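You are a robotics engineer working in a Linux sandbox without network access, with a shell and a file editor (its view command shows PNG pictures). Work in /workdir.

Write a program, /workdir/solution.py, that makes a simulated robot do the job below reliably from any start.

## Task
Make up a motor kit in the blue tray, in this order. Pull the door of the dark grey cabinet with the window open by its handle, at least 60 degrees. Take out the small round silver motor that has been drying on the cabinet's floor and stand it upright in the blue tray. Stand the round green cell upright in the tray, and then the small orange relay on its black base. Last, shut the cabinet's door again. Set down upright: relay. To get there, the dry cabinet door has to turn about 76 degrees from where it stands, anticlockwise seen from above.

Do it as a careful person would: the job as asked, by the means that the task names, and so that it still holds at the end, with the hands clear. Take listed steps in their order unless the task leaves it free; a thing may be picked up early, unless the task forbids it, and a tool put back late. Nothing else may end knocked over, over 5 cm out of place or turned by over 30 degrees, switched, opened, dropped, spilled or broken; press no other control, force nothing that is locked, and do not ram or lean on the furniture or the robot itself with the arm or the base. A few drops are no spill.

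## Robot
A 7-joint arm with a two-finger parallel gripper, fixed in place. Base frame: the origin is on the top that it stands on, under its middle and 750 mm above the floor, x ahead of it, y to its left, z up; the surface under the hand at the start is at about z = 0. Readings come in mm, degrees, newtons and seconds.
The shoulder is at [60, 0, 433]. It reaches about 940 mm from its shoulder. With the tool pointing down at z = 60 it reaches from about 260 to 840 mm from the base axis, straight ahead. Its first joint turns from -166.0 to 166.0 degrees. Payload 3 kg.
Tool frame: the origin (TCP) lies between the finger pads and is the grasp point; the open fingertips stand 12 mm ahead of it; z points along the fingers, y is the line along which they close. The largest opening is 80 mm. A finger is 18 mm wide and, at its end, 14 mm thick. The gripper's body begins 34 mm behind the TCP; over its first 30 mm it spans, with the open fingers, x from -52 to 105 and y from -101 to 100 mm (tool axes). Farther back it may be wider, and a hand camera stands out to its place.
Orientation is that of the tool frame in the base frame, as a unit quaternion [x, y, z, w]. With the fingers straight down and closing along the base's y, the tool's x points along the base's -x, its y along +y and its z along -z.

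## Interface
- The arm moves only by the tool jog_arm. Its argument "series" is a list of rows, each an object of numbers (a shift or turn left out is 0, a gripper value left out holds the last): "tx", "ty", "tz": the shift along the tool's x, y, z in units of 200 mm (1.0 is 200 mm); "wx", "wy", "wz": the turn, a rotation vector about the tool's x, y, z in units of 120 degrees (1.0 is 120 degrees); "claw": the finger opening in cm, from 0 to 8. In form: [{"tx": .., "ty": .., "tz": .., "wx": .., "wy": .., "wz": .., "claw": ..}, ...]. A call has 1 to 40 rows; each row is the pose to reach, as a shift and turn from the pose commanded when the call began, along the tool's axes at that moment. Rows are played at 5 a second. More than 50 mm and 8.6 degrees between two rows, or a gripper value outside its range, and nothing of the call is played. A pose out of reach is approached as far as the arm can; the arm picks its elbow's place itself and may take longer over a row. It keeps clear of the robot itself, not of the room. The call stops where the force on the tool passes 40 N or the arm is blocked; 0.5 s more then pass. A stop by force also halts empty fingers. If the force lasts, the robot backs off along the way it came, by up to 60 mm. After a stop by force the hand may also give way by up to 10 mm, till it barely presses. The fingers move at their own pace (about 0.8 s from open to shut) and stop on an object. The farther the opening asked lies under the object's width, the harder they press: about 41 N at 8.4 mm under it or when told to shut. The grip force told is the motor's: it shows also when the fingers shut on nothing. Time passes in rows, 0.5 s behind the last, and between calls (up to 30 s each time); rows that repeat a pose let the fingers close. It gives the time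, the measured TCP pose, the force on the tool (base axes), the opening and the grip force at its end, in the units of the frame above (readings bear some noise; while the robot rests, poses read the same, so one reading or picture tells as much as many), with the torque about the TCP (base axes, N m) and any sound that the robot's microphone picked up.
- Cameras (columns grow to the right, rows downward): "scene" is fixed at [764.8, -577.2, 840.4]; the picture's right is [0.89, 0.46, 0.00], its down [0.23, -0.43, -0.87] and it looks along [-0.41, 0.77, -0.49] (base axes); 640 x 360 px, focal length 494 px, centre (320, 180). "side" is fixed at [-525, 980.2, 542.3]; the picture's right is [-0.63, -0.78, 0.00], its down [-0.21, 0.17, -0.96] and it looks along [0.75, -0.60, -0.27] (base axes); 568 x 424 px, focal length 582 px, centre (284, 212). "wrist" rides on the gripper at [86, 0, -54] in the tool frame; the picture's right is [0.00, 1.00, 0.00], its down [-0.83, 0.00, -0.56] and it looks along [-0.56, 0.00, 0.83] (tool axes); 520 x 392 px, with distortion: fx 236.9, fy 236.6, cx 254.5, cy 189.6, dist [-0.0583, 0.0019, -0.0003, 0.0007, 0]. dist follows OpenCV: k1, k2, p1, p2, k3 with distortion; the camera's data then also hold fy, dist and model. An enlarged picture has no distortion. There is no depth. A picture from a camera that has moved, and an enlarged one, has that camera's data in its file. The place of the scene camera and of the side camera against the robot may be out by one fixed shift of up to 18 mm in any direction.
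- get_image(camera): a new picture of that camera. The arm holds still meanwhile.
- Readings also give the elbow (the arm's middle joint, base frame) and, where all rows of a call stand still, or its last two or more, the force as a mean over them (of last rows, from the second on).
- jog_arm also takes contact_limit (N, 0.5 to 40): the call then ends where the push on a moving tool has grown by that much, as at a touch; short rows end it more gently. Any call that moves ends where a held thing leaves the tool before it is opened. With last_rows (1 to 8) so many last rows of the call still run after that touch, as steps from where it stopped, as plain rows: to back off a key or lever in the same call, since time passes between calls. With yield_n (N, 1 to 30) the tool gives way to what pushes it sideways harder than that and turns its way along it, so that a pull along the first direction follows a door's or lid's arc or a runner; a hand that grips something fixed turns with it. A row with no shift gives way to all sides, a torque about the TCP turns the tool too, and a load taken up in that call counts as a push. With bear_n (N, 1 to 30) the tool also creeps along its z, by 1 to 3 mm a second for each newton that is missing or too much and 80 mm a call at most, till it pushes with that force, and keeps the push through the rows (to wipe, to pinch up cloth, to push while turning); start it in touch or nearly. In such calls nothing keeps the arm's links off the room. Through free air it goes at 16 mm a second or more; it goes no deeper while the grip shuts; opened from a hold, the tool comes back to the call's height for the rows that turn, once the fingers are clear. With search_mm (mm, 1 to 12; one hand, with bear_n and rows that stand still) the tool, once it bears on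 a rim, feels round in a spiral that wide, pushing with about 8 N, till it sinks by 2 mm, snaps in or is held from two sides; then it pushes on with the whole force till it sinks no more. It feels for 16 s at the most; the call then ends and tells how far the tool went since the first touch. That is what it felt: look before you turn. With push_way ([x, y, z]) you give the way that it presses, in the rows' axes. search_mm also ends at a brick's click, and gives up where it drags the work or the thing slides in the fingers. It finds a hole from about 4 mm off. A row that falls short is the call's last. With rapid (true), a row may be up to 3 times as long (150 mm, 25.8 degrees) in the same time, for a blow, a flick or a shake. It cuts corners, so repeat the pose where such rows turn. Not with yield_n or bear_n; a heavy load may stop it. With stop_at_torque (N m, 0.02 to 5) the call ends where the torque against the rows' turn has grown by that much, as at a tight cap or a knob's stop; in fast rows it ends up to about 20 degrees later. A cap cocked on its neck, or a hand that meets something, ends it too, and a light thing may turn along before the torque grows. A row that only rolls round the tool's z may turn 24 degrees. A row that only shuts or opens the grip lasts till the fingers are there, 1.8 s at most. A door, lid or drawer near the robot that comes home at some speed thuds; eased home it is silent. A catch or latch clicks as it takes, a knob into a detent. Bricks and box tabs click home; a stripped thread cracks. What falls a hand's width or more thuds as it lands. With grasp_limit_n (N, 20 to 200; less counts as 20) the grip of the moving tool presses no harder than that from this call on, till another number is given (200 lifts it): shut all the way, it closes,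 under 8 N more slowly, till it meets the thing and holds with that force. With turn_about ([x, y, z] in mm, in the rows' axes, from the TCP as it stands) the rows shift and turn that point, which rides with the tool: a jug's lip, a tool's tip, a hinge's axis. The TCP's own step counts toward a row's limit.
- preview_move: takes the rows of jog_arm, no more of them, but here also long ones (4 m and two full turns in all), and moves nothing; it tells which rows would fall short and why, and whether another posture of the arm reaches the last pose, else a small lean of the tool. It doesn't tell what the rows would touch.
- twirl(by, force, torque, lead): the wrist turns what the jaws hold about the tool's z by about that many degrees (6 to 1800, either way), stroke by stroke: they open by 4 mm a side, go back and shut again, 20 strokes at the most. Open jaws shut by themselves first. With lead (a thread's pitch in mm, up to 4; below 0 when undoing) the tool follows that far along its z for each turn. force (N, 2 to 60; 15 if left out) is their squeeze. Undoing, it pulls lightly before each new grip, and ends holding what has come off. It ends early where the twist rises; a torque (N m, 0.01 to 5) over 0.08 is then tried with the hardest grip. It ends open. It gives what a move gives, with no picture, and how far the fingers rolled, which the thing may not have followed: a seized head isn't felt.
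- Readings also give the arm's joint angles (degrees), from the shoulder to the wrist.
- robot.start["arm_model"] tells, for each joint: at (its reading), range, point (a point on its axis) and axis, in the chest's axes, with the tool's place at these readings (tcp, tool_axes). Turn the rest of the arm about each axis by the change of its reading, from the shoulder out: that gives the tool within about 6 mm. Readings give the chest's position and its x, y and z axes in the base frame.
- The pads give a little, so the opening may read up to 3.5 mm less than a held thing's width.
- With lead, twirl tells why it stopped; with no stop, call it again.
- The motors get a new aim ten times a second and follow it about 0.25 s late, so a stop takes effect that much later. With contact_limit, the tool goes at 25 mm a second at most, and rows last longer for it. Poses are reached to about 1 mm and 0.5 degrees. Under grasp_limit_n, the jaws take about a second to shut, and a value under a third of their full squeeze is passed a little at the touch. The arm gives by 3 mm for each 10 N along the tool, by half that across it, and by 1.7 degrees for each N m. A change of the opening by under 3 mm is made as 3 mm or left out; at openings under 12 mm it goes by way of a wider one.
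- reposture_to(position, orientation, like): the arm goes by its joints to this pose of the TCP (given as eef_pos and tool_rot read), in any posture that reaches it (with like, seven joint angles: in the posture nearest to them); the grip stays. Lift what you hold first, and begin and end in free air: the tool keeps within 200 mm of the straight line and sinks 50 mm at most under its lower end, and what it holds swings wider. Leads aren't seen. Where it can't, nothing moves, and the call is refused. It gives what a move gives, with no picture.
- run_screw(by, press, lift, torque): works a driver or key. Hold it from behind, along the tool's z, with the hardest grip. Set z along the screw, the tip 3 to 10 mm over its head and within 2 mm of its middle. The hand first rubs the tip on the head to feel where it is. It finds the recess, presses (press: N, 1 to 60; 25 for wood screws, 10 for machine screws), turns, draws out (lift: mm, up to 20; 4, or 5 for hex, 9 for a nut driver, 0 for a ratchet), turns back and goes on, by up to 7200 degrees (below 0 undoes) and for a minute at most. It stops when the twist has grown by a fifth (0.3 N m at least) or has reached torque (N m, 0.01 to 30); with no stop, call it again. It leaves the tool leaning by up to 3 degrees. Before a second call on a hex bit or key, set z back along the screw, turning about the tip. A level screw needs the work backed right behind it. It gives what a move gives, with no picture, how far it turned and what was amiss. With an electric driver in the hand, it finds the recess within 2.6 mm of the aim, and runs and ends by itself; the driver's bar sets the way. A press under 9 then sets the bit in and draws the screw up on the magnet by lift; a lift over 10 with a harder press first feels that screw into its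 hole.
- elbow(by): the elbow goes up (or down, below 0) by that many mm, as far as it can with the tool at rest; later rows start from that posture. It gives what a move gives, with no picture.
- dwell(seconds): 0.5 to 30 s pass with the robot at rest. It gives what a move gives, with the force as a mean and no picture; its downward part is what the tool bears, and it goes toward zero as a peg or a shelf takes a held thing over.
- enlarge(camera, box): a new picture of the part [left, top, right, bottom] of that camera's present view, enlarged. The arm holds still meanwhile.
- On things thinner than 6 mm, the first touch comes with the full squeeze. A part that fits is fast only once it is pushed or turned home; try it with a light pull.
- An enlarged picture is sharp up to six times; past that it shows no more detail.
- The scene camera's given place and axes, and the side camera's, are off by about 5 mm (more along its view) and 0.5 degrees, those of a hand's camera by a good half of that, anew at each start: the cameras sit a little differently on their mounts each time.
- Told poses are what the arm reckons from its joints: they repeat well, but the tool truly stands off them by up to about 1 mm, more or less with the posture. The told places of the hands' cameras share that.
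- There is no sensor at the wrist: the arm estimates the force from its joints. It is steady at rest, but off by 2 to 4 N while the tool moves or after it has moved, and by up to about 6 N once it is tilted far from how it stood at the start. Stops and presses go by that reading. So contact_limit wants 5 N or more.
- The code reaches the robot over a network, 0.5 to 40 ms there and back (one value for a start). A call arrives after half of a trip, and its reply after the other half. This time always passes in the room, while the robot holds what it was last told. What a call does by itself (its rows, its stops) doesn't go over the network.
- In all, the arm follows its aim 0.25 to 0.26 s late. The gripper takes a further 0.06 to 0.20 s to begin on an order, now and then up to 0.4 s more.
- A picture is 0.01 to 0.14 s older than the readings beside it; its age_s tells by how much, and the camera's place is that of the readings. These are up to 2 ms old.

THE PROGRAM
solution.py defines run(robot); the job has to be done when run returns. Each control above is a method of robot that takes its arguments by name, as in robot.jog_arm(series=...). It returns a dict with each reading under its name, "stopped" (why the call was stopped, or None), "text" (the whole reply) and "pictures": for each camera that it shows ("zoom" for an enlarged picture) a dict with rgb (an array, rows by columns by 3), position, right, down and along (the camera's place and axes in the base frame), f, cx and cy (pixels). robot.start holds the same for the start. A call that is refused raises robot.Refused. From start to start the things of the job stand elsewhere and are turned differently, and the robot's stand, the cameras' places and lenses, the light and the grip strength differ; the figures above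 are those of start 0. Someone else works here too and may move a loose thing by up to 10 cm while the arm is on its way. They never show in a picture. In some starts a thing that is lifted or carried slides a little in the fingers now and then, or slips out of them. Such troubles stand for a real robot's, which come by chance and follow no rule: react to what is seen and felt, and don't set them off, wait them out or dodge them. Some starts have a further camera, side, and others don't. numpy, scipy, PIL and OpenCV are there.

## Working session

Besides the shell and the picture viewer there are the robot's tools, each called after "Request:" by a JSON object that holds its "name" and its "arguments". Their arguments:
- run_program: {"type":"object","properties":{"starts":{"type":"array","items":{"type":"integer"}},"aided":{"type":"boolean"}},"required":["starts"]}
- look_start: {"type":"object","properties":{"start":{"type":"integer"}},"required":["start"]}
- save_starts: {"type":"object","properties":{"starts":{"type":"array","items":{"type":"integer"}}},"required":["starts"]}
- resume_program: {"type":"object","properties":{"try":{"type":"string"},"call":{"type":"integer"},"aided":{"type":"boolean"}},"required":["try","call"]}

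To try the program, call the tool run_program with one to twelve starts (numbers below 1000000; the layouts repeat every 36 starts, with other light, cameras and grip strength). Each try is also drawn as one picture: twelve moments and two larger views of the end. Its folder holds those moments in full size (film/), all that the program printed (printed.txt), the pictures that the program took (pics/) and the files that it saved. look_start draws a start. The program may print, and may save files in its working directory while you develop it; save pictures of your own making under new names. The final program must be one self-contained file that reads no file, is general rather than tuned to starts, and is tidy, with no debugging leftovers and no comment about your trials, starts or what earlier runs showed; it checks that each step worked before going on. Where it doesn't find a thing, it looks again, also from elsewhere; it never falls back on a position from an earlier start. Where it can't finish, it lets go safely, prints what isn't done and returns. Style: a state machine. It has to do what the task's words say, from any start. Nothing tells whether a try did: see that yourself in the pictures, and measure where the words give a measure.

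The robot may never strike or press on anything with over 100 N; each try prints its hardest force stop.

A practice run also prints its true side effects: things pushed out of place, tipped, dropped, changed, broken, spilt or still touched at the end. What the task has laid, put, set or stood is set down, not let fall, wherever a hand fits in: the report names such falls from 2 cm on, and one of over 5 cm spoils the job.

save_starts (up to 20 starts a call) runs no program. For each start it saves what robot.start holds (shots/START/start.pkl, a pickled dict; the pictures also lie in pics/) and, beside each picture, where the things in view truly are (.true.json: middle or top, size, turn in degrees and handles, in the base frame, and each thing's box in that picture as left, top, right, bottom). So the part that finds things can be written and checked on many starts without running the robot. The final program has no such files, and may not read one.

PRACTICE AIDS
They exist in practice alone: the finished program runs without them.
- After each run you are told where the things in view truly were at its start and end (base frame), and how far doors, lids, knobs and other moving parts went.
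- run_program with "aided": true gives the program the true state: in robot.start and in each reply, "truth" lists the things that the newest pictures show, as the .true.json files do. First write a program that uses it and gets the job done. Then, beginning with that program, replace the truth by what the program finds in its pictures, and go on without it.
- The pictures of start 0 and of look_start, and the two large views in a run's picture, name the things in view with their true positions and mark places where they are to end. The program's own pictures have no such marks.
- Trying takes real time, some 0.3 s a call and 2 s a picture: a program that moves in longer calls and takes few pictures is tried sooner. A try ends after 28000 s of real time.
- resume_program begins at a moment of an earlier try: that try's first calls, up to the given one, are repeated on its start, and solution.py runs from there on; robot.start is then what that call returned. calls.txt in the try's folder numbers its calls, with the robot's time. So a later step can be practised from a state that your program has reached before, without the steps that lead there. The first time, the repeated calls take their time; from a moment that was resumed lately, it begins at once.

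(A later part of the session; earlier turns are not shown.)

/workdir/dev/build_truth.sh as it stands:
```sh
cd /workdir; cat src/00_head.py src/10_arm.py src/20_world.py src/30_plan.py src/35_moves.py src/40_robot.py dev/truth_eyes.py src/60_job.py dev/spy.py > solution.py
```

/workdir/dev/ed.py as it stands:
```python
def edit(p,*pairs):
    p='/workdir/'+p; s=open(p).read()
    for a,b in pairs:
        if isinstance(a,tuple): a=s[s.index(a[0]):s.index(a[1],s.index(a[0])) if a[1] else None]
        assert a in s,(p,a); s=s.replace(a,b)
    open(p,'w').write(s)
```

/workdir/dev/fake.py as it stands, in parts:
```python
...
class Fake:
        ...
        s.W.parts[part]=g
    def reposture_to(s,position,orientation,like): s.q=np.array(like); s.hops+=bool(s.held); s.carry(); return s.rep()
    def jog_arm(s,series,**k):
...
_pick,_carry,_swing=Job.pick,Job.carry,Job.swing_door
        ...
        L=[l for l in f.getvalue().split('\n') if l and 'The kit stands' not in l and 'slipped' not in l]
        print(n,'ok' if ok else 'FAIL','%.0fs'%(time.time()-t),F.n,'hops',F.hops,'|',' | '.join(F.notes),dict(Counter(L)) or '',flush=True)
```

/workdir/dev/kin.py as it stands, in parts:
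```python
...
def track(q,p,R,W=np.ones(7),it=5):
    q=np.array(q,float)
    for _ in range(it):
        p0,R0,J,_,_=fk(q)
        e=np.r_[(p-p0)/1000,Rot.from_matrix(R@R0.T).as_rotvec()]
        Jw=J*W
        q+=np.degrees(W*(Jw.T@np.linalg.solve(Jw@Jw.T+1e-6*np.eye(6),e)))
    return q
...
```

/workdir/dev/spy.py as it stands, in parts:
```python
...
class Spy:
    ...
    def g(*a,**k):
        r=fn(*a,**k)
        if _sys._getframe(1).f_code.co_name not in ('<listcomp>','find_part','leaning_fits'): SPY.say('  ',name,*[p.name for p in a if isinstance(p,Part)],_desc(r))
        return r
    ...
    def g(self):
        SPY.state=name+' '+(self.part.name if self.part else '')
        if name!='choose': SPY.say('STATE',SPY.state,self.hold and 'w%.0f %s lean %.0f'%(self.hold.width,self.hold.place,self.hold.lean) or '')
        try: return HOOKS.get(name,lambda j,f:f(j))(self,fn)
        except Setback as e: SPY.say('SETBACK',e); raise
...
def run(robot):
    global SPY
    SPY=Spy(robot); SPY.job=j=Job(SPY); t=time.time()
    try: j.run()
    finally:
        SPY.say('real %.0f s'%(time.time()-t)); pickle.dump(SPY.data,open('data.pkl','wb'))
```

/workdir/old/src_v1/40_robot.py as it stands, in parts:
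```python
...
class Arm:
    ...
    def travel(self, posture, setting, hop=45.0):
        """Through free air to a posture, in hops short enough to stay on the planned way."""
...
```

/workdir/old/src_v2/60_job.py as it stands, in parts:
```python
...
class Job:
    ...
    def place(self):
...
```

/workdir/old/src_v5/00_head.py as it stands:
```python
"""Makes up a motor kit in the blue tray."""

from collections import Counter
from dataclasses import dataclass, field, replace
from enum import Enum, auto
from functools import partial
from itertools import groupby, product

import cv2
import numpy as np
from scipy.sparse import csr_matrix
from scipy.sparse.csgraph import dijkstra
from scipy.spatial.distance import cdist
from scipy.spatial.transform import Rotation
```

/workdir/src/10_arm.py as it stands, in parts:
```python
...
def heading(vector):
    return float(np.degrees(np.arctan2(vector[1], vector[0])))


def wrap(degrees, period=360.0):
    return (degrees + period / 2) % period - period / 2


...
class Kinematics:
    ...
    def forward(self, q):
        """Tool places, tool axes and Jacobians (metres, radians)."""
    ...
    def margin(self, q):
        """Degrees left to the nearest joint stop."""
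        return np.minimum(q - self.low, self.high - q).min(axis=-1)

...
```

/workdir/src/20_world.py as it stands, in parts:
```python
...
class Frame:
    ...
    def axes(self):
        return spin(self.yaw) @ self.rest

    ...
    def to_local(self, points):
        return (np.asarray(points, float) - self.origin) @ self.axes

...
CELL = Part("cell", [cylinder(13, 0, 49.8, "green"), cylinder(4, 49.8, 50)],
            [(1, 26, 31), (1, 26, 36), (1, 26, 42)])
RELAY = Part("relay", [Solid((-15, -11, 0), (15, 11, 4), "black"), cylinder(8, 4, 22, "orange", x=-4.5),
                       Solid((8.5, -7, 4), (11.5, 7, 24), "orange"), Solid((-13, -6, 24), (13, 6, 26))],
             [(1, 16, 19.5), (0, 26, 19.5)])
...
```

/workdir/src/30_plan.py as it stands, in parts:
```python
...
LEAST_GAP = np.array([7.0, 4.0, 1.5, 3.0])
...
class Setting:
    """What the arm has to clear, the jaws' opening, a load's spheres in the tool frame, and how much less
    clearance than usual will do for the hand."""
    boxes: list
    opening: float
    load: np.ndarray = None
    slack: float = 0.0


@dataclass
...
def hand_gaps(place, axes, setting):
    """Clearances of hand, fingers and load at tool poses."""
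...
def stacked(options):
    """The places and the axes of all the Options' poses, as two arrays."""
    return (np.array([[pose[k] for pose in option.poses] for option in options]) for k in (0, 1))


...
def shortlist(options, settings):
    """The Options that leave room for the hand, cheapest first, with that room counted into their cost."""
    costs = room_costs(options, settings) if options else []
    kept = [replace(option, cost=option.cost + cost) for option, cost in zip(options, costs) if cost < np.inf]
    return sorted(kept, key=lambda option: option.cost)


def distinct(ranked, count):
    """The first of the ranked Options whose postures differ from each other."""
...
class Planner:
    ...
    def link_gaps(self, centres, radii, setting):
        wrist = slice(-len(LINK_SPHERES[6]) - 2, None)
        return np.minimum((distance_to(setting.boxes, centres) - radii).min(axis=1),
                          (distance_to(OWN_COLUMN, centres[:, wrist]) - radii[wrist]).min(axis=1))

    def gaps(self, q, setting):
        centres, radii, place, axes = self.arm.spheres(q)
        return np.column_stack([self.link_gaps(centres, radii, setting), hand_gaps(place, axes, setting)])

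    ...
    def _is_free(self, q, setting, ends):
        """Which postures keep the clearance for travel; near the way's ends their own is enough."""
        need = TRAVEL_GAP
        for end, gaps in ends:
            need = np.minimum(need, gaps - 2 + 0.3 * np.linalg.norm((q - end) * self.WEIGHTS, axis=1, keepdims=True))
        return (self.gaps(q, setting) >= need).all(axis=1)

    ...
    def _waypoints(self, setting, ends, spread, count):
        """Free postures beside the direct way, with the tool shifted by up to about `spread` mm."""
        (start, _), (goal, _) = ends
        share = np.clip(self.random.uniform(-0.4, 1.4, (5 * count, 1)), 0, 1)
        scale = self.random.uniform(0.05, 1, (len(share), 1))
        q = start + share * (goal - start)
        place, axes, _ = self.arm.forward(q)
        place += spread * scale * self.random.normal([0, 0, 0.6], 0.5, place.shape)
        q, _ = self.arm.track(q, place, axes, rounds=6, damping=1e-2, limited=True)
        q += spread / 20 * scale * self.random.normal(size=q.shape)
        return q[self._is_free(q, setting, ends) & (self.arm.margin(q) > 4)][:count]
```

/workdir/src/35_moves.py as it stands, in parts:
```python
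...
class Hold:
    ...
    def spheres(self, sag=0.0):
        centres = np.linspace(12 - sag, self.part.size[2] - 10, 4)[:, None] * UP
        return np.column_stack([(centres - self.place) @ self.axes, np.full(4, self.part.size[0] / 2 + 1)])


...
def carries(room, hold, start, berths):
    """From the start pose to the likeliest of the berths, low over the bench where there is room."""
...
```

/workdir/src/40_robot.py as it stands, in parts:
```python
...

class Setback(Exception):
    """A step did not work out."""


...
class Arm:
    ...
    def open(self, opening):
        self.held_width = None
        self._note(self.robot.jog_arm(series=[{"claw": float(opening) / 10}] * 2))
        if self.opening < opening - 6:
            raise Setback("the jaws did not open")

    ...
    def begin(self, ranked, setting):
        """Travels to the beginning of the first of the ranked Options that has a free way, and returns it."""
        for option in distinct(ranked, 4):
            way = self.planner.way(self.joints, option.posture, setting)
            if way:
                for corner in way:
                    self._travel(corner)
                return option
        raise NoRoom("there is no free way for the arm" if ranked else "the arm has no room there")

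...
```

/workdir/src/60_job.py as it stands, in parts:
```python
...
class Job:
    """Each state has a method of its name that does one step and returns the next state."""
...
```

```bash
sleep 150; cat /tmp/f_plain_a.txt /tmp/f_plain_b.txt | sort -n | sed 's/ | door0//; s/ z46//g' | cut -c1-150
```

```text
0 ok 24s 99 hops 0 | door76 | m(27,24,29) 27 z76 | c(26,31,19) 15 | r(16,20,10) 22 
1 ok 21s 101 hops 0 | door76 | m(27,24,29) 21 z76 | c(26,31,19) 13 | r(16,20,0) 15 
2 ok 24s 105 hops 0 | door76 | m(27,24,29) 20 | c(26,31,19) 16 | r(16,20,10) 16 
3 ok 24s 101 hops 0 | door76 | m(27,24,29) 30 z76 | c(26,31,19) 32 | r(16,20,10) 28 z76 
4 ok 32s 109 hops 0 | door76 | m(27,24,29) 21 | c(26,31,19) 15 | r(26,20,0) 16 z76 
5 ok 36s 102 hops 0 | door84 | m(27,24,29) 21 z76 | c(26,31,19) 18 | r(16,20,0) 9 
6 ok 26s 100 hops 0 | door76 | m(27,24,29) 21 z76 | c(26,31,19) 12 | r(16,20,0) 13 
7 ok 41s 97 hops 0 | door76 | m(27,24,29) 26 | c(26,42,19) 15 | r(16,20,0) 11 
8 ok 36s 111 hops 0 | door76 | m(27,24,29) 23 z76 | c(26,31,19) 14 | r(16,20,19) 29 z76 
9 ok 36s 104 hops 0 | door76 | m(27,24,29) 17 | c(26,31,29) 18 | r(16,20,0) 14 z76 
10 ok 32s 105 hops 0 | door76 | m(27,24,29) 26 z76 | c(26,31,19) 17 | r(16,20,0) 17 
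11 ok 32s 103 hops 0 | door76 | m(27,24,29) 21 | c(26,31,19) 12 | r(16,20,0) 12 
12 ok 29s 104 hops 0 | door76 | m(27,24,29) 17 | c(26,31,19) 14 | r(16,20,0) 15 
13 ok 28s 104 hops 0 | door76 | m(27,24,29) 18 | c(26,31,19) 14 | r(16,20,0) 13 
14 ok 29s 106 hops 0 | door76 | m(27,24,29) 17 | c(26,31,19) 18 | r(16,20,0) 17 
15 ok 66s 125 hops 0 | door84 | m(27,24,29) 20 z76 | c(26,31,19) 16 | r(16,20,10) 25 
16 ok 67s 116 hops 10 | door68 | m(27,24,29) 17 | c(26,36,19) 9 z-1 | r(16,20,0) 15 
17 ok 32s 119 hops 14 | door76 | m(27,24,29) 17 | c(26,31,19) 9 z-1 | r(16,20,0) 13 
18 ok 38s 97 hops 0 | door84 | m(27,24,29) 21 z76 | c(26,31,19) 16 | r(16,20,0) 14 
19 ok 23s 103 hops 0 | door76 | m(27,24,29) 17 | c(26,31,19) 13 | r(16,20,0) 16 
20 ok 35s 102 hops 0 | door76 | m(27,24,29) 18 | c(26,31,19) 13 | r(16,20,10) 13 z76 
21 ok 24s 104 hops 0 | door76 | m(27,24,29) 22 | c(26,31,19) 20 | r(16,20,0) 23 z76 
22 ok 31s 104 hops 0 | door76 | m(27,24,29) 16 | c(26,31,19) 15 | r(16,20,10) 12 
23 ok 45s 123 hops 13 | door68 | m(27,24,29) 19 z76 | c(26,31,19) 11 z-1 | r(16,20,10) 22 
24 ok 52s 115 hops 0 | door88 | m(27,24,29) 23 | c(26,31,50) 20 | r(16,20,0) 11 
25 ok 30s 111 hops 0 | door76 | m(27,24,40) 20 z76 | c(26,31,19) 20 | r(16,20,0) 12 
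26 ok 31s 104 hops 0 | door76 | m(27,24,29) 17 | c(26,31,19) 13 | r(16,20,0) 14 z76 
27 ok 31s 102 hops 0 | door76 | m(27,24,29) 28 z76 | c(26,31,19) 14 | r(16,20,0) 13 
28 ok 34s 103 hops 0 | door84 | m(27,24,29) 20 | c(26,42,29) 14 | r(16,20,0) 11 
29 ok 24s 101 hops 0 | door76 | m(27,24,29) 17 | c(26,31,19) 14 | r(16,20,10) 16 
30 ok 23s 94 hops 0 | door76 | m(27,24,29) 16 | c(26,31,19) 15 | r(16,20,0) 14 z76 
31 ok 26s 103 hops 0 | door76 | m(27,24,29) 22 | c(26,31,19) 28 | r(16,20,0) 13 
32 ok 21s 100 hops 0 | door76 | m(27,24,29) 19 | c(26,31,19) 13 | r(16,20,0) 17 
33 ok 29s 104 hops 0 | door76 | m(27,24,29) 21 | c(26,31,19) 18 | r(26,20,0) 11 
34 ok 23s 107 hops 0 | door76 | m(27,24,29) 17 | c(26,31,50) 18 | r(16,20,10) 13 z76 
35 ok 21s 104 hops 0 | door76 | m(27,24,29) 21 | c(26,31,19) 20 | r(16,20,0) 14 
```

```bash
cd /workdir; cat > dev/why3.py <<'E'
import sys
exec(open('/workdir/dev/fake.py').read().split("if __name__")[0])
class Stop(Exception): pass
def c(j):
    if j.part is not CELL: return _carry(j)
    room,arm=j.room,j.arm; cab=room.cabinet; L=lambda p:cab.to_local(p).round().tolist()
    print('door',room.door_angle,'start',L(arm.place),'yaw',round(wrap(heading(arm.axes[:,1])-90-cab.yaw)),'q',arm.joints.round(),'tray',L(room.tray.origin),'robot',L([0,0,0]),'relay',L(room.parts[RELAY].origin))
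    ways,S=carries(room,j.hold,arm.pose,j.berths); sl=shortlist(ways,S); print(len(ways),'hand ok',len(sl))
    P,A=stacked(ways); g=hand_gaps(P[:,:21],A[:,:21],S[0]); ok=(g-LEAST_GAP[1:]).min((1,2)); k=ok.argmax(); print('best hand',ok[k].round(1),(g[k]-LEAST_GAP[1:]).round().T)
    if sl:
        P,A=stacked(sl); q=np.tile(arm.joints,(len(sl),1)); R=[]
        for k,s in enumerate(S):
            q2,e=arm.kinematics.track(q,P[:,k],A[:,k]); R.append([arm.planner.link_gaps(*arm.kinematics.spheres(q2)[:2],s)-7,arm.kinematics.margin(q2),1-e,22-np.abs(q2-q).max(1)]); q=q2
        R=np.array(R).min(0); k=R.min(0).argsort()[::-1][:5]; print('gap/margin/miss/jump',R[:,k].T.round().tolist(),[L(p) for p in P[k[0],[0,5,10,15,20]]])
    raise Stop
Job.carry=c
for n in map(int,sys.argv[1:]):
    F=Fake(n,'plain')
    try: run(F)
    except Stop: pass
E
export OMP_NUM_THREADS=1; python dev/why3.py 16 > /tmp/a & python dev/why3.py 17 23; wait; cat /tmp/a
```

```text
door 76 start [-309.0, -30.0, 77.0] yaw 39 q [  39.  -58. -135.  126.  -59.   21.  -47.] tray [-239.0, 226.0, 0.0] robot [-770.0, 223.0, 0.0] relay [-495.0, 247.0, 0.0]
1620 hand ok 102
best hand 13.0 [[ 13.  14.  30.  51.  73.  78.  78.  78.  68.  57.  50.  47.  47.  52.  60.  44.  27.  14.  14.  27.  31.]
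 [ 37.  47.  64.  68.  68.  68.  68.  69.  73.  78.  85.  88.  84.  84.  90. 102.  94.  84.  80.  89.  86.]
 [ 57.  44.  39.  38.  37.  37.  39.  44.  51.  61.  71.  81.  84.  84.  84.  84.  84.  84.  84.  77.  56.]]
gap/margin/miss/jump [[8.0, 6.0, -4.0, -2.0], [-6.0, 8.0, -1.0, -3.0], [-10.0, 12.0, -0.0, 2.0], [21.0, 9.0, -10.0, -9.0], [5.0, 9.0, -1.0, -14.0]] [[-309.0, -30.0, 110.0], [-450.0, 95.0, 110.0], [-469.0, 178.0, 110.0], [-402.0, 232.0, 110.0], [-214.0, 242.0, 110.0]]
door 68 start [-327.0, -3.0, 77.0] yaw -44 q [ 126.  -50. -129.  142.  -62.   47.   52.] tray [-136.0, 214.0, 0.0] robot [-670.0, 223.0, 0.0] relay [-363.0, 296.0, 0.0]
999 hand ok 0
best hand -22.3 [[ 20.   2. -10. -18. -21. -11.  -6. -20. -22. -14.  -1.   5.   4.   4.   4.   6.   7.  -2.  -1.   5.   8.]
 [ 45.  19.  18.  28.  45.  45.  29.  11.  -3. -12. -17. -17. -17. -12.   1.  25.  43.  45.  45.  39.  38.]
 [ 14.  14.  14.  14.  14.  14.  14.  14.  13.   6.   2.   1.   4.  10.  14.  14.  14.  14.  14.  14.  14.]]
door 68 start [-347.0, -48.0, 82.0] yaw 130 q [-101.   38.    7.  125. -120.    5.  -61.] tray [-99.0, 287.0, 0.0] robot [-770.0, 223.0, 0.0] relay [-450.0, 250.0, 0.0]
1134 hand ok 2
best hand 1.4 [[ 23.   1.  43.  38.  48.  65.  70.  64.  65.  70.  78.  78.  78.  78.  78.  78.  78.  78.  78.  78.  43.]
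 [ 77.  56.  73.  78.  95. 101.  88.  86.  92. 103. 114. 116. 116. 116. 116. 116. 116. 116. 116. 110.  90.]
 [ 68.  39.  38.  54.  82.  84.  73.  68.  73.  80.  82.  84.  84.  84.  84.  84.  84.  84.  84.  76.  59.]]
gap/margin/miss/jump [[-48.0, -106.0, -59.0, -29.0], [-70.0, -118.0, -77.0, -53.0]] [[-347.0, -48.0, 155.0], [-480.0, 173.0, 155.0], [-471.0, 289.0, 155.0], [-363.0, 331.0, 155.0], [-113.0, 269.0, 155.0]]
```

```bash
cd /workdir; python - <<'E'
exec(open('dev/ed.py').read())
edit('src/30_plan.py',
 (('    """What the arm has to clear, the jaws','    boxes: list'),'''    """What the arm has to clear, the jaws' opening, a load's spheres in the tool frame, how much less
    clearance than usual will do for the hand, and the height that the tool keeps under in travel."""
'''),
 ('    slack: float = 0.0\n','    slack: float = 0.0\n    ceiling: float = np.inf\n'),
 ('''        return (self.gaps(q, setting) >= need).all(axis=1)''','''        return (self.gaps(q, setting) >= need).all(axis=1) & (self.arm.forward(q)[0][:, 2] < setting.ceiling)'''),
 ('''        q, _ = self.arm.track(q, place, axes, rounds=6''','''        place[:, 2] = np.minimum(place[:, 2], setting.ceiling - self.random.uniform(20, 90, len(q)))
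        q, _ = self.arm.track(q, place, axes, rounds=6'''))
edit('src/40_robot.py',
 (('        for option in distinct(ranked, 4):','            if way:'),'''        for ceiling, option in product((LOW_CARRY, np.inf) if self.held_width else (np.inf,), distinct(ranked, 4)):
            way = self.planner.way(self.joints, option.posture, replace(setting, ceiling=ceiling))
'''),
 ('and returns it."""','and returns it.\n        A load is kept low if there is such a way."""'),
 ('class Setback(Exception):','LOW_CARRY = 230.0\n\n\nclass Setback(Exception):'))
edit('dev/fake.py',("s.hops+=bool(s.held);","s.hops+=bool(s.held); s.top=max(getattr(s,'top',0),position[2]*bool(s.held));"),("'hops',F.hops,","'hops %d/%.0f'%(F.hops,F.top),"))
E
export OMP_NUM_THREADS=1; python dev/fake.py plain 16 52 17 > /tmp/a & python dev/fake.py plain 23 59 53; wait; cat /tmp/a
```

```text
23 ok 51s 125 hops 17/499 | door68 | m(27,24,29) 19 z76 | c(26,31,19) 10 z-1 | r(16,20,0) 14 z46 | door0 
59 ok 56s 125 hops 17/499 | door68 | m(27,24,29) 19 z76 | c(26,31,19) 10 z-1 | r(16,20,0) 14 z46 | door0 
53 ok 31s 121 hops 13/155 | door76 | m(27,24,29) 17 z46 | c(26,31,19) 7 z-1 | r(16,20,0) 13 z46 | door0 
16 ok 47s 119 hops 11/151 | door68 | m(27,24,29) 17 z46 | c(26,36,19) 9 z-1 | r(16,20,0) 15 z46 | door0 
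52 ok 50s 119 hops 11/151 | door68 | m(27,24,29) 17 z46 | c(26,36,19) 9 z-1 | r(16,20,0) 15 z46 | door0 
17 ok 31s 121 hops 13/155 | door76 | m(27,24,29) 17 z46 | c(26,31,19) 7 z-1 | r(16,20,0) 13 z46 | door0 
```

```bash
cd /workdir; ls; ls src dev; wc -l src/*.py; cat dev/build.sh
```

```text
__pycache__
dev
keep
old
pics
runs
shots
solution.py
src
start0
dev:
a.png
aided1.py
b.png
build.sh
build_truth.sh
comp.py
cover.py
crops.py
data.py
dbg.py
dbg2.py
doorstudy.py
ed.py
exp.py
fake.py
fing.py
fuzz.sh
inject.py
jig.py
k.py
kin.py
lg.sh
lg2.sh
lib0.py
lie.py
lie.sh
mk1.py
mont.py
ov.py
pack.py
prof.py
reach.py
shape.py
sheet.py
spy.py
t_cab.py
t_cell.py
t_false.py
t_fing.py
t_first.py
t_fit.py
t_search.py
t_zoom.py
truth_eyes.py
util.py
v.py
why.py
why2.py
why3.py

src:
00_head.py
10_arm.py
20_world.py
30_plan.py
35_moves.py
40_robot.py
50_vision.py
60_job.py
   16 src/00_head.py
  145 src/10_arm.py
  212 src/20_world.py
  258 src/30_plan.py
  239 src/35_moves.py
  118 src/40_robot.py
  301 src/50_vision.py
  515 src/60_job.py
 1804 total
# build.sh            -> final file;   build.sh dev [hook] -> with the logging harness
cd /workdir; cat src/00_head.py src/10_arm.py src/20_world.py src/30_plan.py src/35_moves.py src/40_robot.py src/50_vision.py src/60_job.py > solution.py
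if [ "$1" = dev ]; then cat dev/spy.py $2 >> solution.py; fi
python -m py_compile solution.py && wc -l solution.py
```

```bash
cd /workdir; cat src/00_head.py src/10_arm.py src/20_world.py
```

```text
"""Makes up a motor kit in the blue tray."""

from collections import Counter
from contextlib import suppress
from dataclasses import dataclass, field, replace
from enum import Enum, auto
from functools import partial
from itertools import compress, groupby, product

import cv2
import numpy as np
from scipy.sparse import csr_matrix
from scipy.sparse.csgraph import dijkstra
from scipy.spatial.distance import cdist
from scipy.spatial.transform import Rotation

# --------------------------------------------------------------------------
# Geometry helpers
# --------------------------------------------------------------------------

UP = np.array([0.0, 0.0, 1.0])


def spin(degrees):
    """Rotation about the vertical."""
    c, s = np.cos(np.radians(degrees)), np.sin(np.radians(degrees))
    return np.array([[c, -s, 0.0], [s, c, 0.0], [0.0, 0.0, 1.0]])


def tipped(degrees):
    """Rotation that tips the vertical over towards x."""
    return Rotation.from_euler("y", degrees, degrees=True).as_matrix()


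def unit(vector):
    return vector / np.linalg.norm(vector)


def heading(vector):
    return float(np.degrees(np.arctan2(vector[1], vector[0])))


def wrap(degrees, period=360.0):
    return (degrees + period / 2) % period - period / 2


def hand(yaw, tilt=0.0):
    """Tool axes with level jaws. The camera looks towards `yaw`; the fingers
    point down, swung towards `yaw` by `tilt` (away from it when negative)."""
    c, s = np.cos(np.radians(tilt)), np.sin(np.radians(tilt))
    return spin(yaw) @ np.array([[-c, 0.0, s], [0.0, 1.0, 0.0], [-s, 0.0, -c]])


def chain(a, b, radius, count):
    return [(*p, radius) for p in np.linspace(a, b, count)]


# --------------------------------------------------------------------------
# The arm's kinematics and shape
# --------------------------------------------------------------------------

# From the shoulder to the wrist with the arm stretched, and from the wrist to the TCP.
ARM_LENGTH, WRIST_LENGTH = 720.0, 210.0
# Spheres (x, y, z, radius) round each link, from the shoulder, all joints at zero.
LINK_SPHERES = {
    2: chain((0, 0, 130), (0, 0, 200), 64, 2),
    3: chain((0, 0, 230), (40, 30, 285), 60, 2) + chain((82, 15, 316), (82, 55, 316), 57, 2),
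    4: chain((82, -15, 316), (82, -55, 316), 57, 2) + chain((40, -30, 350), (0, 0, 410), 60, 2),
    5: chain((0, 0, 440), (0, 10, 495), 58, 2) + chain((0, 55, 545), (0, 85, 640), 40, 4)
    + chain((0, 35, 700), (0, 80, 700), 55, 2),
    6: chain((0, -5, 700), (-45, -5, 700), 50, 2) + chain((-88, 0, 665), (-88, 0, 735), 48, 3),
}
# Spheres round the hand, in the tool frame.
HAND_SPHERES = (
    [(0, 0, -135, 48), (0, 0, -110, 42), (0, -50, -125, 30), (0, -70, -122, 24), (0, 85, -100, 20)]
    + chain((0, -86, -54), (0, 86, -54), 20, 11) + chain((0, -80, -76), (0, 80, -76), 26, 7)
    + chain((-41, -14, -62), (-41, 14, -62), 15, 2) + chain((-41, -14, -82), (-41, 14, -82), 15, 2)
    + chain((40, 0, -90), (70, 0, -74), 10, 3) + [(91, 0, -60, 21)]
)
FINGERTIP = 12.0
# Spheres round one finger, y counted outwards from its pad.
FINGER_SPHERES = [(-3, 7, 5, 7.5), (3, 7, 5, 7.5), (0, 8, -6, 10), (0, 13, -18, 11), (0, 16, -30, 12)]


class Kinematics:
    """Forward and inverse kinematics for batches of postures (degrees, mm)."""

    def __init__(self, start):
        model = start["arm_model"]
        chest, axes = np.array(start["chest position"]), np.array(start["chest axes"])
        self.low, self.high = np.array(model["range"], float).T
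        self.points = chest + np.array(model["point"]) @ axes
        self.axes = np.array(model["axis"]) @ axes
        self.axes /= np.linalg.norm(self.axes, axis=1, keepdims=True)
        self.tcp = chest + np.array(model["tcp"]) @ axes
        self.tool = Rotation.from_matrix((np.array(model["tool_axes"]) @ axes).T).as_matrix()
        self._rebase(-np.array(model["at"]))
        self.shoulder = self.points[0]

    def _rebase(self, change):
        """Re-express the model at zero joint readings."""
        self.cross = np.cross(np.eye(3)[None], self.axes[:, None, :])
        turns, shifts = (part[0] for part in self._links(change[None]))
        self.points = np.einsum("jab,jb->ja", turns, self.points) + shifts
        self.axes = np.einsum("jab,jb->ja", turns, self.axes)
        self.tcp, self.tool = turns[6] @ self.tcp + shifts[6], turns[6] @ self.tool
        self.cross = np.cross(np.eye(3)[None], self.axes[:, None, :])

    def _links(self, q):
        a = np.radians(q)[:, :, None, None]
        turns = np.eye(3) + np.sin(a) * self.cross + (1 - np.cos(a)) * (self.cross @ self.cross)
        shifts = self.points - (turns @ self.points[:, :, None])[..., 0]
        for j in range(1, 7):
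            shifts[:, j] = shifts[:, j - 1] + (turns[:, j - 1] @ shifts[:, j, :, None])[..., 0]
            turns[:, j] = turns[:, j - 1] @ turns[:, j]
        return turns, shifts

    def forward(self, q):
        """Tool places, tool axes and Jacobians (metres, radians)."""
        turns, shifts = self._links(np.atleast_2d(q))
        place = turns[:, 6] @ self.tcp + shifts[:, 6]
        points = (turns @ self.points[:, :, None])[..., 0] + shifts
        axes = (turns @ self.axes[:, :, None])[..., 0]
        jacobian = np.concatenate([np.cross(axes, place[:, None] - points) / 1000, axes], axis=2)
        return place, turns[:, 6] @ self.tool, jacobian.transpose(0, 2, 1)

    def track(self, q, place, axes, rounds=3, damping=1e-5, limited=False):
        """Least joint motion to the poses, as the arm makes it; also the miss in mm."""
        q = np.array(np.atleast_2d(q), float)
        for done in range(rounds + 1):
            p, r, jacobian = self.forward(q)
            turn = Rotation.from_matrix(axes @ r.transpose(0, 2, 1)).as_rotvec()
            error = np.concatenate([(place - p) / 1000, turn], axis=1)
            if done == rounds:
                return q, np.linalg.norm(error * [1000, 1000, 1000, 200, 200, 200], axis=1)
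            back = jacobian.transpose(0, 2, 1)
            step = np.degrees(back @ np.linalg.solve(jacobian @ back + damping * np.eye(6), error[..., None]))[..., 0]
            q += step / np.maximum(1, np.abs(step).max(axis=1, keepdims=True) / 25)
            if limited:
                q = np.clip(q, self.low + 2, self.high - 2)

    def margin(self, q):
        """Degrees left to the nearest joint stop."""
        return np.minimum(q - self.low, self.high - q).min(axis=-1)

    def spheres(self, q):
        """Centres and radii of the link spheres, with the tool poses."""
        turns, shifts = self._links(np.atleast_2d(q))
        centres, radii = [], []
        for link, balls in LINK_SPHERES.items():
            balls = np.array(balls, float)
            local = balls[:, :3] + self.shoulder
            centres.append(local @ turns[:, link - 1].transpose(0, 2, 1) + shifts[:, link - 1, None])
            radii.append(balls[:, 3])
        place = turns[:, 6] @ self.tcp + shifts[:, 6]
        return np.concatenate(centres, axis=1), np.concatenate(radii), place, turns[:, 6] @ self.tool


def finger_spheres(opening):
    one = np.array(FINGER_SPHERES, float) + [0, opening / 2, 0, 0]
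    return np.vstack([one, one * [1, -1, 1, 1]])
# --------------------------------------------------------------------------
# The things of the job and the room they take up
# --------------------------------------------------------------------------

@dataclass
class Frame:
    """A place, a turn about the vertical and, for a thing that lies, how it is tipped over."""
    origin: np.ndarray
    yaw: float = 0.0
    rest: np.ndarray = field(default_factory=lambda: np.eye(3))

    @property
    def axes(self):
        return spin(self.yaw) @ self.rest

    @property
    def upright(self):
        return self.rest[2, 2] > 0.9

    def to_base(self, points):
        return self.origin + np.asarray(points, float) @ self.axes.T

    def to_local(self, points):
        return (np.asarray(points, float) - self.origin) @ self.axes

    def shifted(self, shift):
        return replace(self, origin=self.origin + shift)

    def turned(self, degrees, pivot=(0, 0, 0)):
        """Turned about the vertical through one of its own points."""
        turned = replace(self, yaw=self.yaw + degrees)
        return turned.shifted(self.to_base(pivot) - turned.to_base(pivot))

    def box(self, low, high, rounding=0.0):
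        """An obstacle: middle, half sizes, yaw and the radius of its upright edges."""
        low, high = np.array(low, float), np.array(high, float)
        return np.r_[self.to_base((low + high) / 2), np.abs(self.rest) @ (high - low) / 2, self.yaw, rounding]


@dataclass(frozen=True)
class Solid:
    """A box, or the upright cylinder within it."""
    low: tuple
    high: tuple
    colour: str = None
    is_round: bool = False


class Shape:
    """Solids that make up a thing. Its frame has the origin under its foot and z along its height."""

    def __init__(self, *solids):
        self.solids = solids
        self.corners = np.array([corner for solid in solids for corner in product(*zip(solid.low, solid.high))], float)
        self.low, self.high = self.corners.min(axis=0), self.corners.max(axis=0)
        self.middle, self.size = (self.low + self.high) / 2, self.high - self.low

    def boxes(self, frame):
        return [frame.box(solid.low, solid.high) for solid in self.solids]

    def resting(self, spot, yaw, rest=np.eye(3)):
        """Its frame when it rests on a level surface with its middle over the spot."""
        frame = Frame(np.zeros(3), yaw, rest)
        return frame.shifted(spot - [*frame.to_base(self.middle)[:2], frame.to_base(self.corners)[:, 2].min()])


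class Part(Shape):
    """A part of the kit, with the ways to take it: (axis that the jaws close along, width, height)."""

    def __init__(self, name, solids, grips):
        super().__init__(*solids)
        self.name, self.grips = name, grips
        self.is_round = solids[0].is_round
        rolls = {0: 90} if self.is_round else {0: 95, 90: 100, 180: 95, 270: 100}
        self.lying_rests = [tipped(angle) @ spin(roll) for roll, angle in rolls.items()]

    def end_for_end(self, frame):
        """The frame that puts it in the same place with its top and its foot swapped."""
        return Frame(frame.to_base(self.size[2] * UP), frame.yaw + 180, spin(180) @ frame.rest @ tipped(180))

    def boxes(self, frame):
        return [frame.box(self.low, self.high, self.high[0] if self.is_round and frame.upright else 0)]


def cylinder(radius, foot, top, colour=None, x=0.0):
    return Solid((x - radius, -radius, foot), (x + radius, radius, top), colour, True)


MOTOR = Part("motor", [cylinder(13.4, 0, 3.5), cylinder(13.2, 3.5, 37), cylinder(4.5, 37, 40),
                       cylinder(3.5, 42.5, 49, "orange")], [(1, 27, 24), (1, 27, 29), (1, 27, 35)])
CELL = Part("cell", [cylinder(13, 0, 49.8, "green"), cylinder(4, 49.8, 50)],
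            [(1, 26, 31), (1, 26, 36), (1, 26, 42)])
RELAY = Part("relay", [Solid((-15, -11, 0), (15, 11, 4), "black"), cylinder(8, 4, 22, "orange", x=-4.5),
                       Solid((8.5, -7, 4), (11.5, 7, 24), "orange"), Solid((-13, -6, 24), (13, 6, 26))],
             [(1, 16, 19.5), (0, 26, 19.5)])
KIT = (MOTOR, CELL, RELAY)

TRAY_FLOOR = 3.0
TRAY = Shape(*(Solid(low, high, "blue") for low, high in (
    ((-75, -60, 0), (-72, 60, 30)), ((72, -60, 0), (75, 60, 30)), ((-75, -60, 0), (75, -57, 30)),
    ((-75, 57, 0), (75, 60, 30)), ((-75, -60, 0), (75, 60, TRAY_FLOOR)))))
TRAY_WALLS = Shape(*TRAY.solids[:4])

# The cabinet's frame: origin on the bench under the hinge, x into the cabinet, y along the shut door.
CABINET_FLOOR = 100.0
HANDLE, HANDLE_WIDTH = np.array([-40.0, 333.0, 250.0]), 10.0
DOOR = Shape(Solid((-8, -3, 100), (10, 357, 400), "dark"), Solid((-8.5, 23, 125), (10.5, 331, 376), "dark"))
HANDLE_BAR = Shape(Solid((-46, 327, 188), (-34, 339, 312)), Solid((-46, 327, 188), (0, 339, 200)),
                   Solid((-46, 327, 300), (0, 339, 312)))
CABINET = Shape(Solid((11, -3, 0), (291, 357, 400), "dark"), Solid((10, 7, 12), (11, 347, 96), "pale"),
                Solid((9, 180, 36), (10, 256, 66), "dark"), *DOOR.solids)
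CABINET_PANEL = Shape(Solid((10, 7, 12), (11, 347, 96), "pale"), Solid((9, 180, 36), (10, 256, 66), "black"),
                      Solid((-8, -3, 100), (10, 357, 123), "black"))
# The cabinet's base, back, roof, sides, shelf and switch.
CABINET_WALLS = Shape(*(Solid(*corners) for corners in (
    ((8, -3, 0), (291, 357, CABINET_FLOOR)), ((270, -3, 0), (291, 357, 400)), ((10, -3, 384), (291, 357, 400)),
    ((10, -3, 0), (291, 14, 400)), ((10, 341, 0), (291, 357, 400)), ((55, -3, 276), (291, 357, 286)),
    ((-6, 298, 22), (10, 329, 70)))))
# Room kept for the bench's instruments, which stand beyond the cabinet's hinge side.
INSTRUMENTS = Shape(*(Solid(*corners) for corners in (
    ((-1200, -600, 0), (300, -150, 150)), ((-1200, -600, 0), (300, -200, 370)), ((-536, -74, 0), (-404, 38, 41)),
    ((-529, -66, 40), (-412, 33, 66)), ((-504, 30, 57), (-436, 58, 67)))))

BASE = Frame(np.zeros(3))
# The bench itself, with the flat things that lie on it, and with small things that may stand on it.
BENCH_TOP, BENCH_FLATS, BENCH_CLUTTER = ([BASE.box((-3000, -3000, -100), (3000, 3000, z))] for z in (0, 20, 50))
# Until the cabinet is found, anything of its height may stand anywhere round the robot.
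UNKNOWN = [BASE.turned(yaw).box((400, -3000, 0), (3000, 3000, 410)) for yaw in range(0, 360, 45)]
STAND_PLATE = Shape(Solid((-210, -138, 57), (143, 215, 101)))
STAND = STAND_PLATE.boxes(BASE) + [BASE.box((-130, -130, 0), (130, 130, 70), 130),
                                   BASE.box((-205, 130, 100), (-135, 200, 1200), 35)]
OWN_COLUMN = [BASE.box((-95, -95, 100), (135, 95, 200), 70), BASE.box((-10, -70, 100), (130, 70, 400), 70),
              BASE.box((-55, -115, 365), (175, 115, 500), 115)]


def distance_to(boxes, points, far=130):
    """Distance from each point to the nearest of the boxes, up to `far`."""
    boxes, points = np.array(boxes, np.float32), np.asarray(points, np.float32)
    x, y, z = (np.ascontiguousarray(points[..., k]) for k in range(3))
    cos, sin = np.cos(np.radians(boxes[:, 6])), np.sin(np.radians(boxes[:, 6]))
    spans = boxes[:, 3:6] * np.abs([cos, cos, np.ones_like(cos)]).T + boxes[:, [4, 3, 5]] * np.abs([sin, sin, 0 * sin]).T + far
    near = ((boxes[:, :3] + spans > [x.min(), y.min(), z.min()]) & (boxes[:, :3] - spans < [x.max(), y.max(), z.max()])).all(axis=1)
    nearest = np.full(x.shape, far, np.float32)
    for (cx, cy, cz, hx, hy, hz, _, rounding), c, s in zip(boxes[near], cos[near], sin[near]):
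        a = np.abs((x - cx) * c + (y - cy) * s) - hx + rounding
        b = np.abs((y - cy) * c - (x - cx) * s) - hy + rounding
        flat = signed_length(a, b) - rounding
        nearest = np.minimum(nearest, signed_length(flat, np.abs(z - cz) - hz))
    return nearest


def signed_length(a, b):
    """Distance from a corner's inside, given the distances beyond its two sides; negative within."""
    return np.sqrt(np.maximum(a, 0) ** 2 + np.maximum(b, 0) ** 2) + np.minimum(np.maximum(a, b), 0)


@dataclass
class Room:
    """Where things were last seen."""
    cabinet: Frame = None
    door_angle: float = 0.0
    tray: Frame = None
    parts: dict = field(default_factory=dict)

    @property
    def door(self):
        return self.cabinet and self.cabinet.turned(self.door_angle)

    def things(self, without=None):
        """The shapes that stand on the bench, each with its frame."""
        things = [(CABINET_WALLS, self.cabinet), (DOOR, self.door), (HANDLE_BAR, self.door),
                  (TRAY_WALLS, self.tray), *self.parts.items()]
        return [(shape, frame) for shape, frame in things if frame and shape is not without]

    def solids(self, without=None):
        return [box for shape, frame in self.things(without) for box in shape.boxes(frame)]

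    def boxes(self, without=None):
        """All that the arm has to clear, the bench's top apart."""
        return STAND + (self.solids(without) + INSTRUMENTS.boxes(self.cabinet) if self.cabinet else UNKNOWN)

    def floors(self):
        return BENCH_TOP + [self.tray.box(TRAY.solids[4].low, TRAY.solids[4].high)]

    def in_tray(self, point):
        return self.tray is not None and (np.abs(self.tray.to_local(point)[:2]) < TRAY.high[:2] - 6).all()

    def in_cabinet(self, point):
        x, y, _ = self.cabinet.to_local(point)
        return 10 < x < 291 and -3 < y < 357

    def floor_under(self, point):
        height = CABINET_FLOOR if self.in_cabinet(point) else TRAY_FLOOR if self.in_tray(point) else 0.0
        return np.array([point[0], point[1], height])

    def middle_of(self, part):
        return self.parts[part].to_base(part.middle)

    def stands_in_tray(self, part):
        return part in self.parts and self.parts[part].upright and self.in_tray(self.middle_of(part))

    def move_tray(self, tray):
        """Takes the tray's new place; what stands in it has gone along."""
        if self.tray:
            tray = replace(tray, yaw=self.tray.yaw + wrap(tray.yaw - self.tray.yaw, 180))
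            for part, frame in self.parts.items():
                if self.in_tray(self.middle_of(part)):
                    origin = tray.to_base(self.tray.to_local(frame.origin))
                    self.parts[part] = Frame(origin, frame.yaw + tray.yaw - self.tray.yaw, frame.rest)
        self.tray = tray
```

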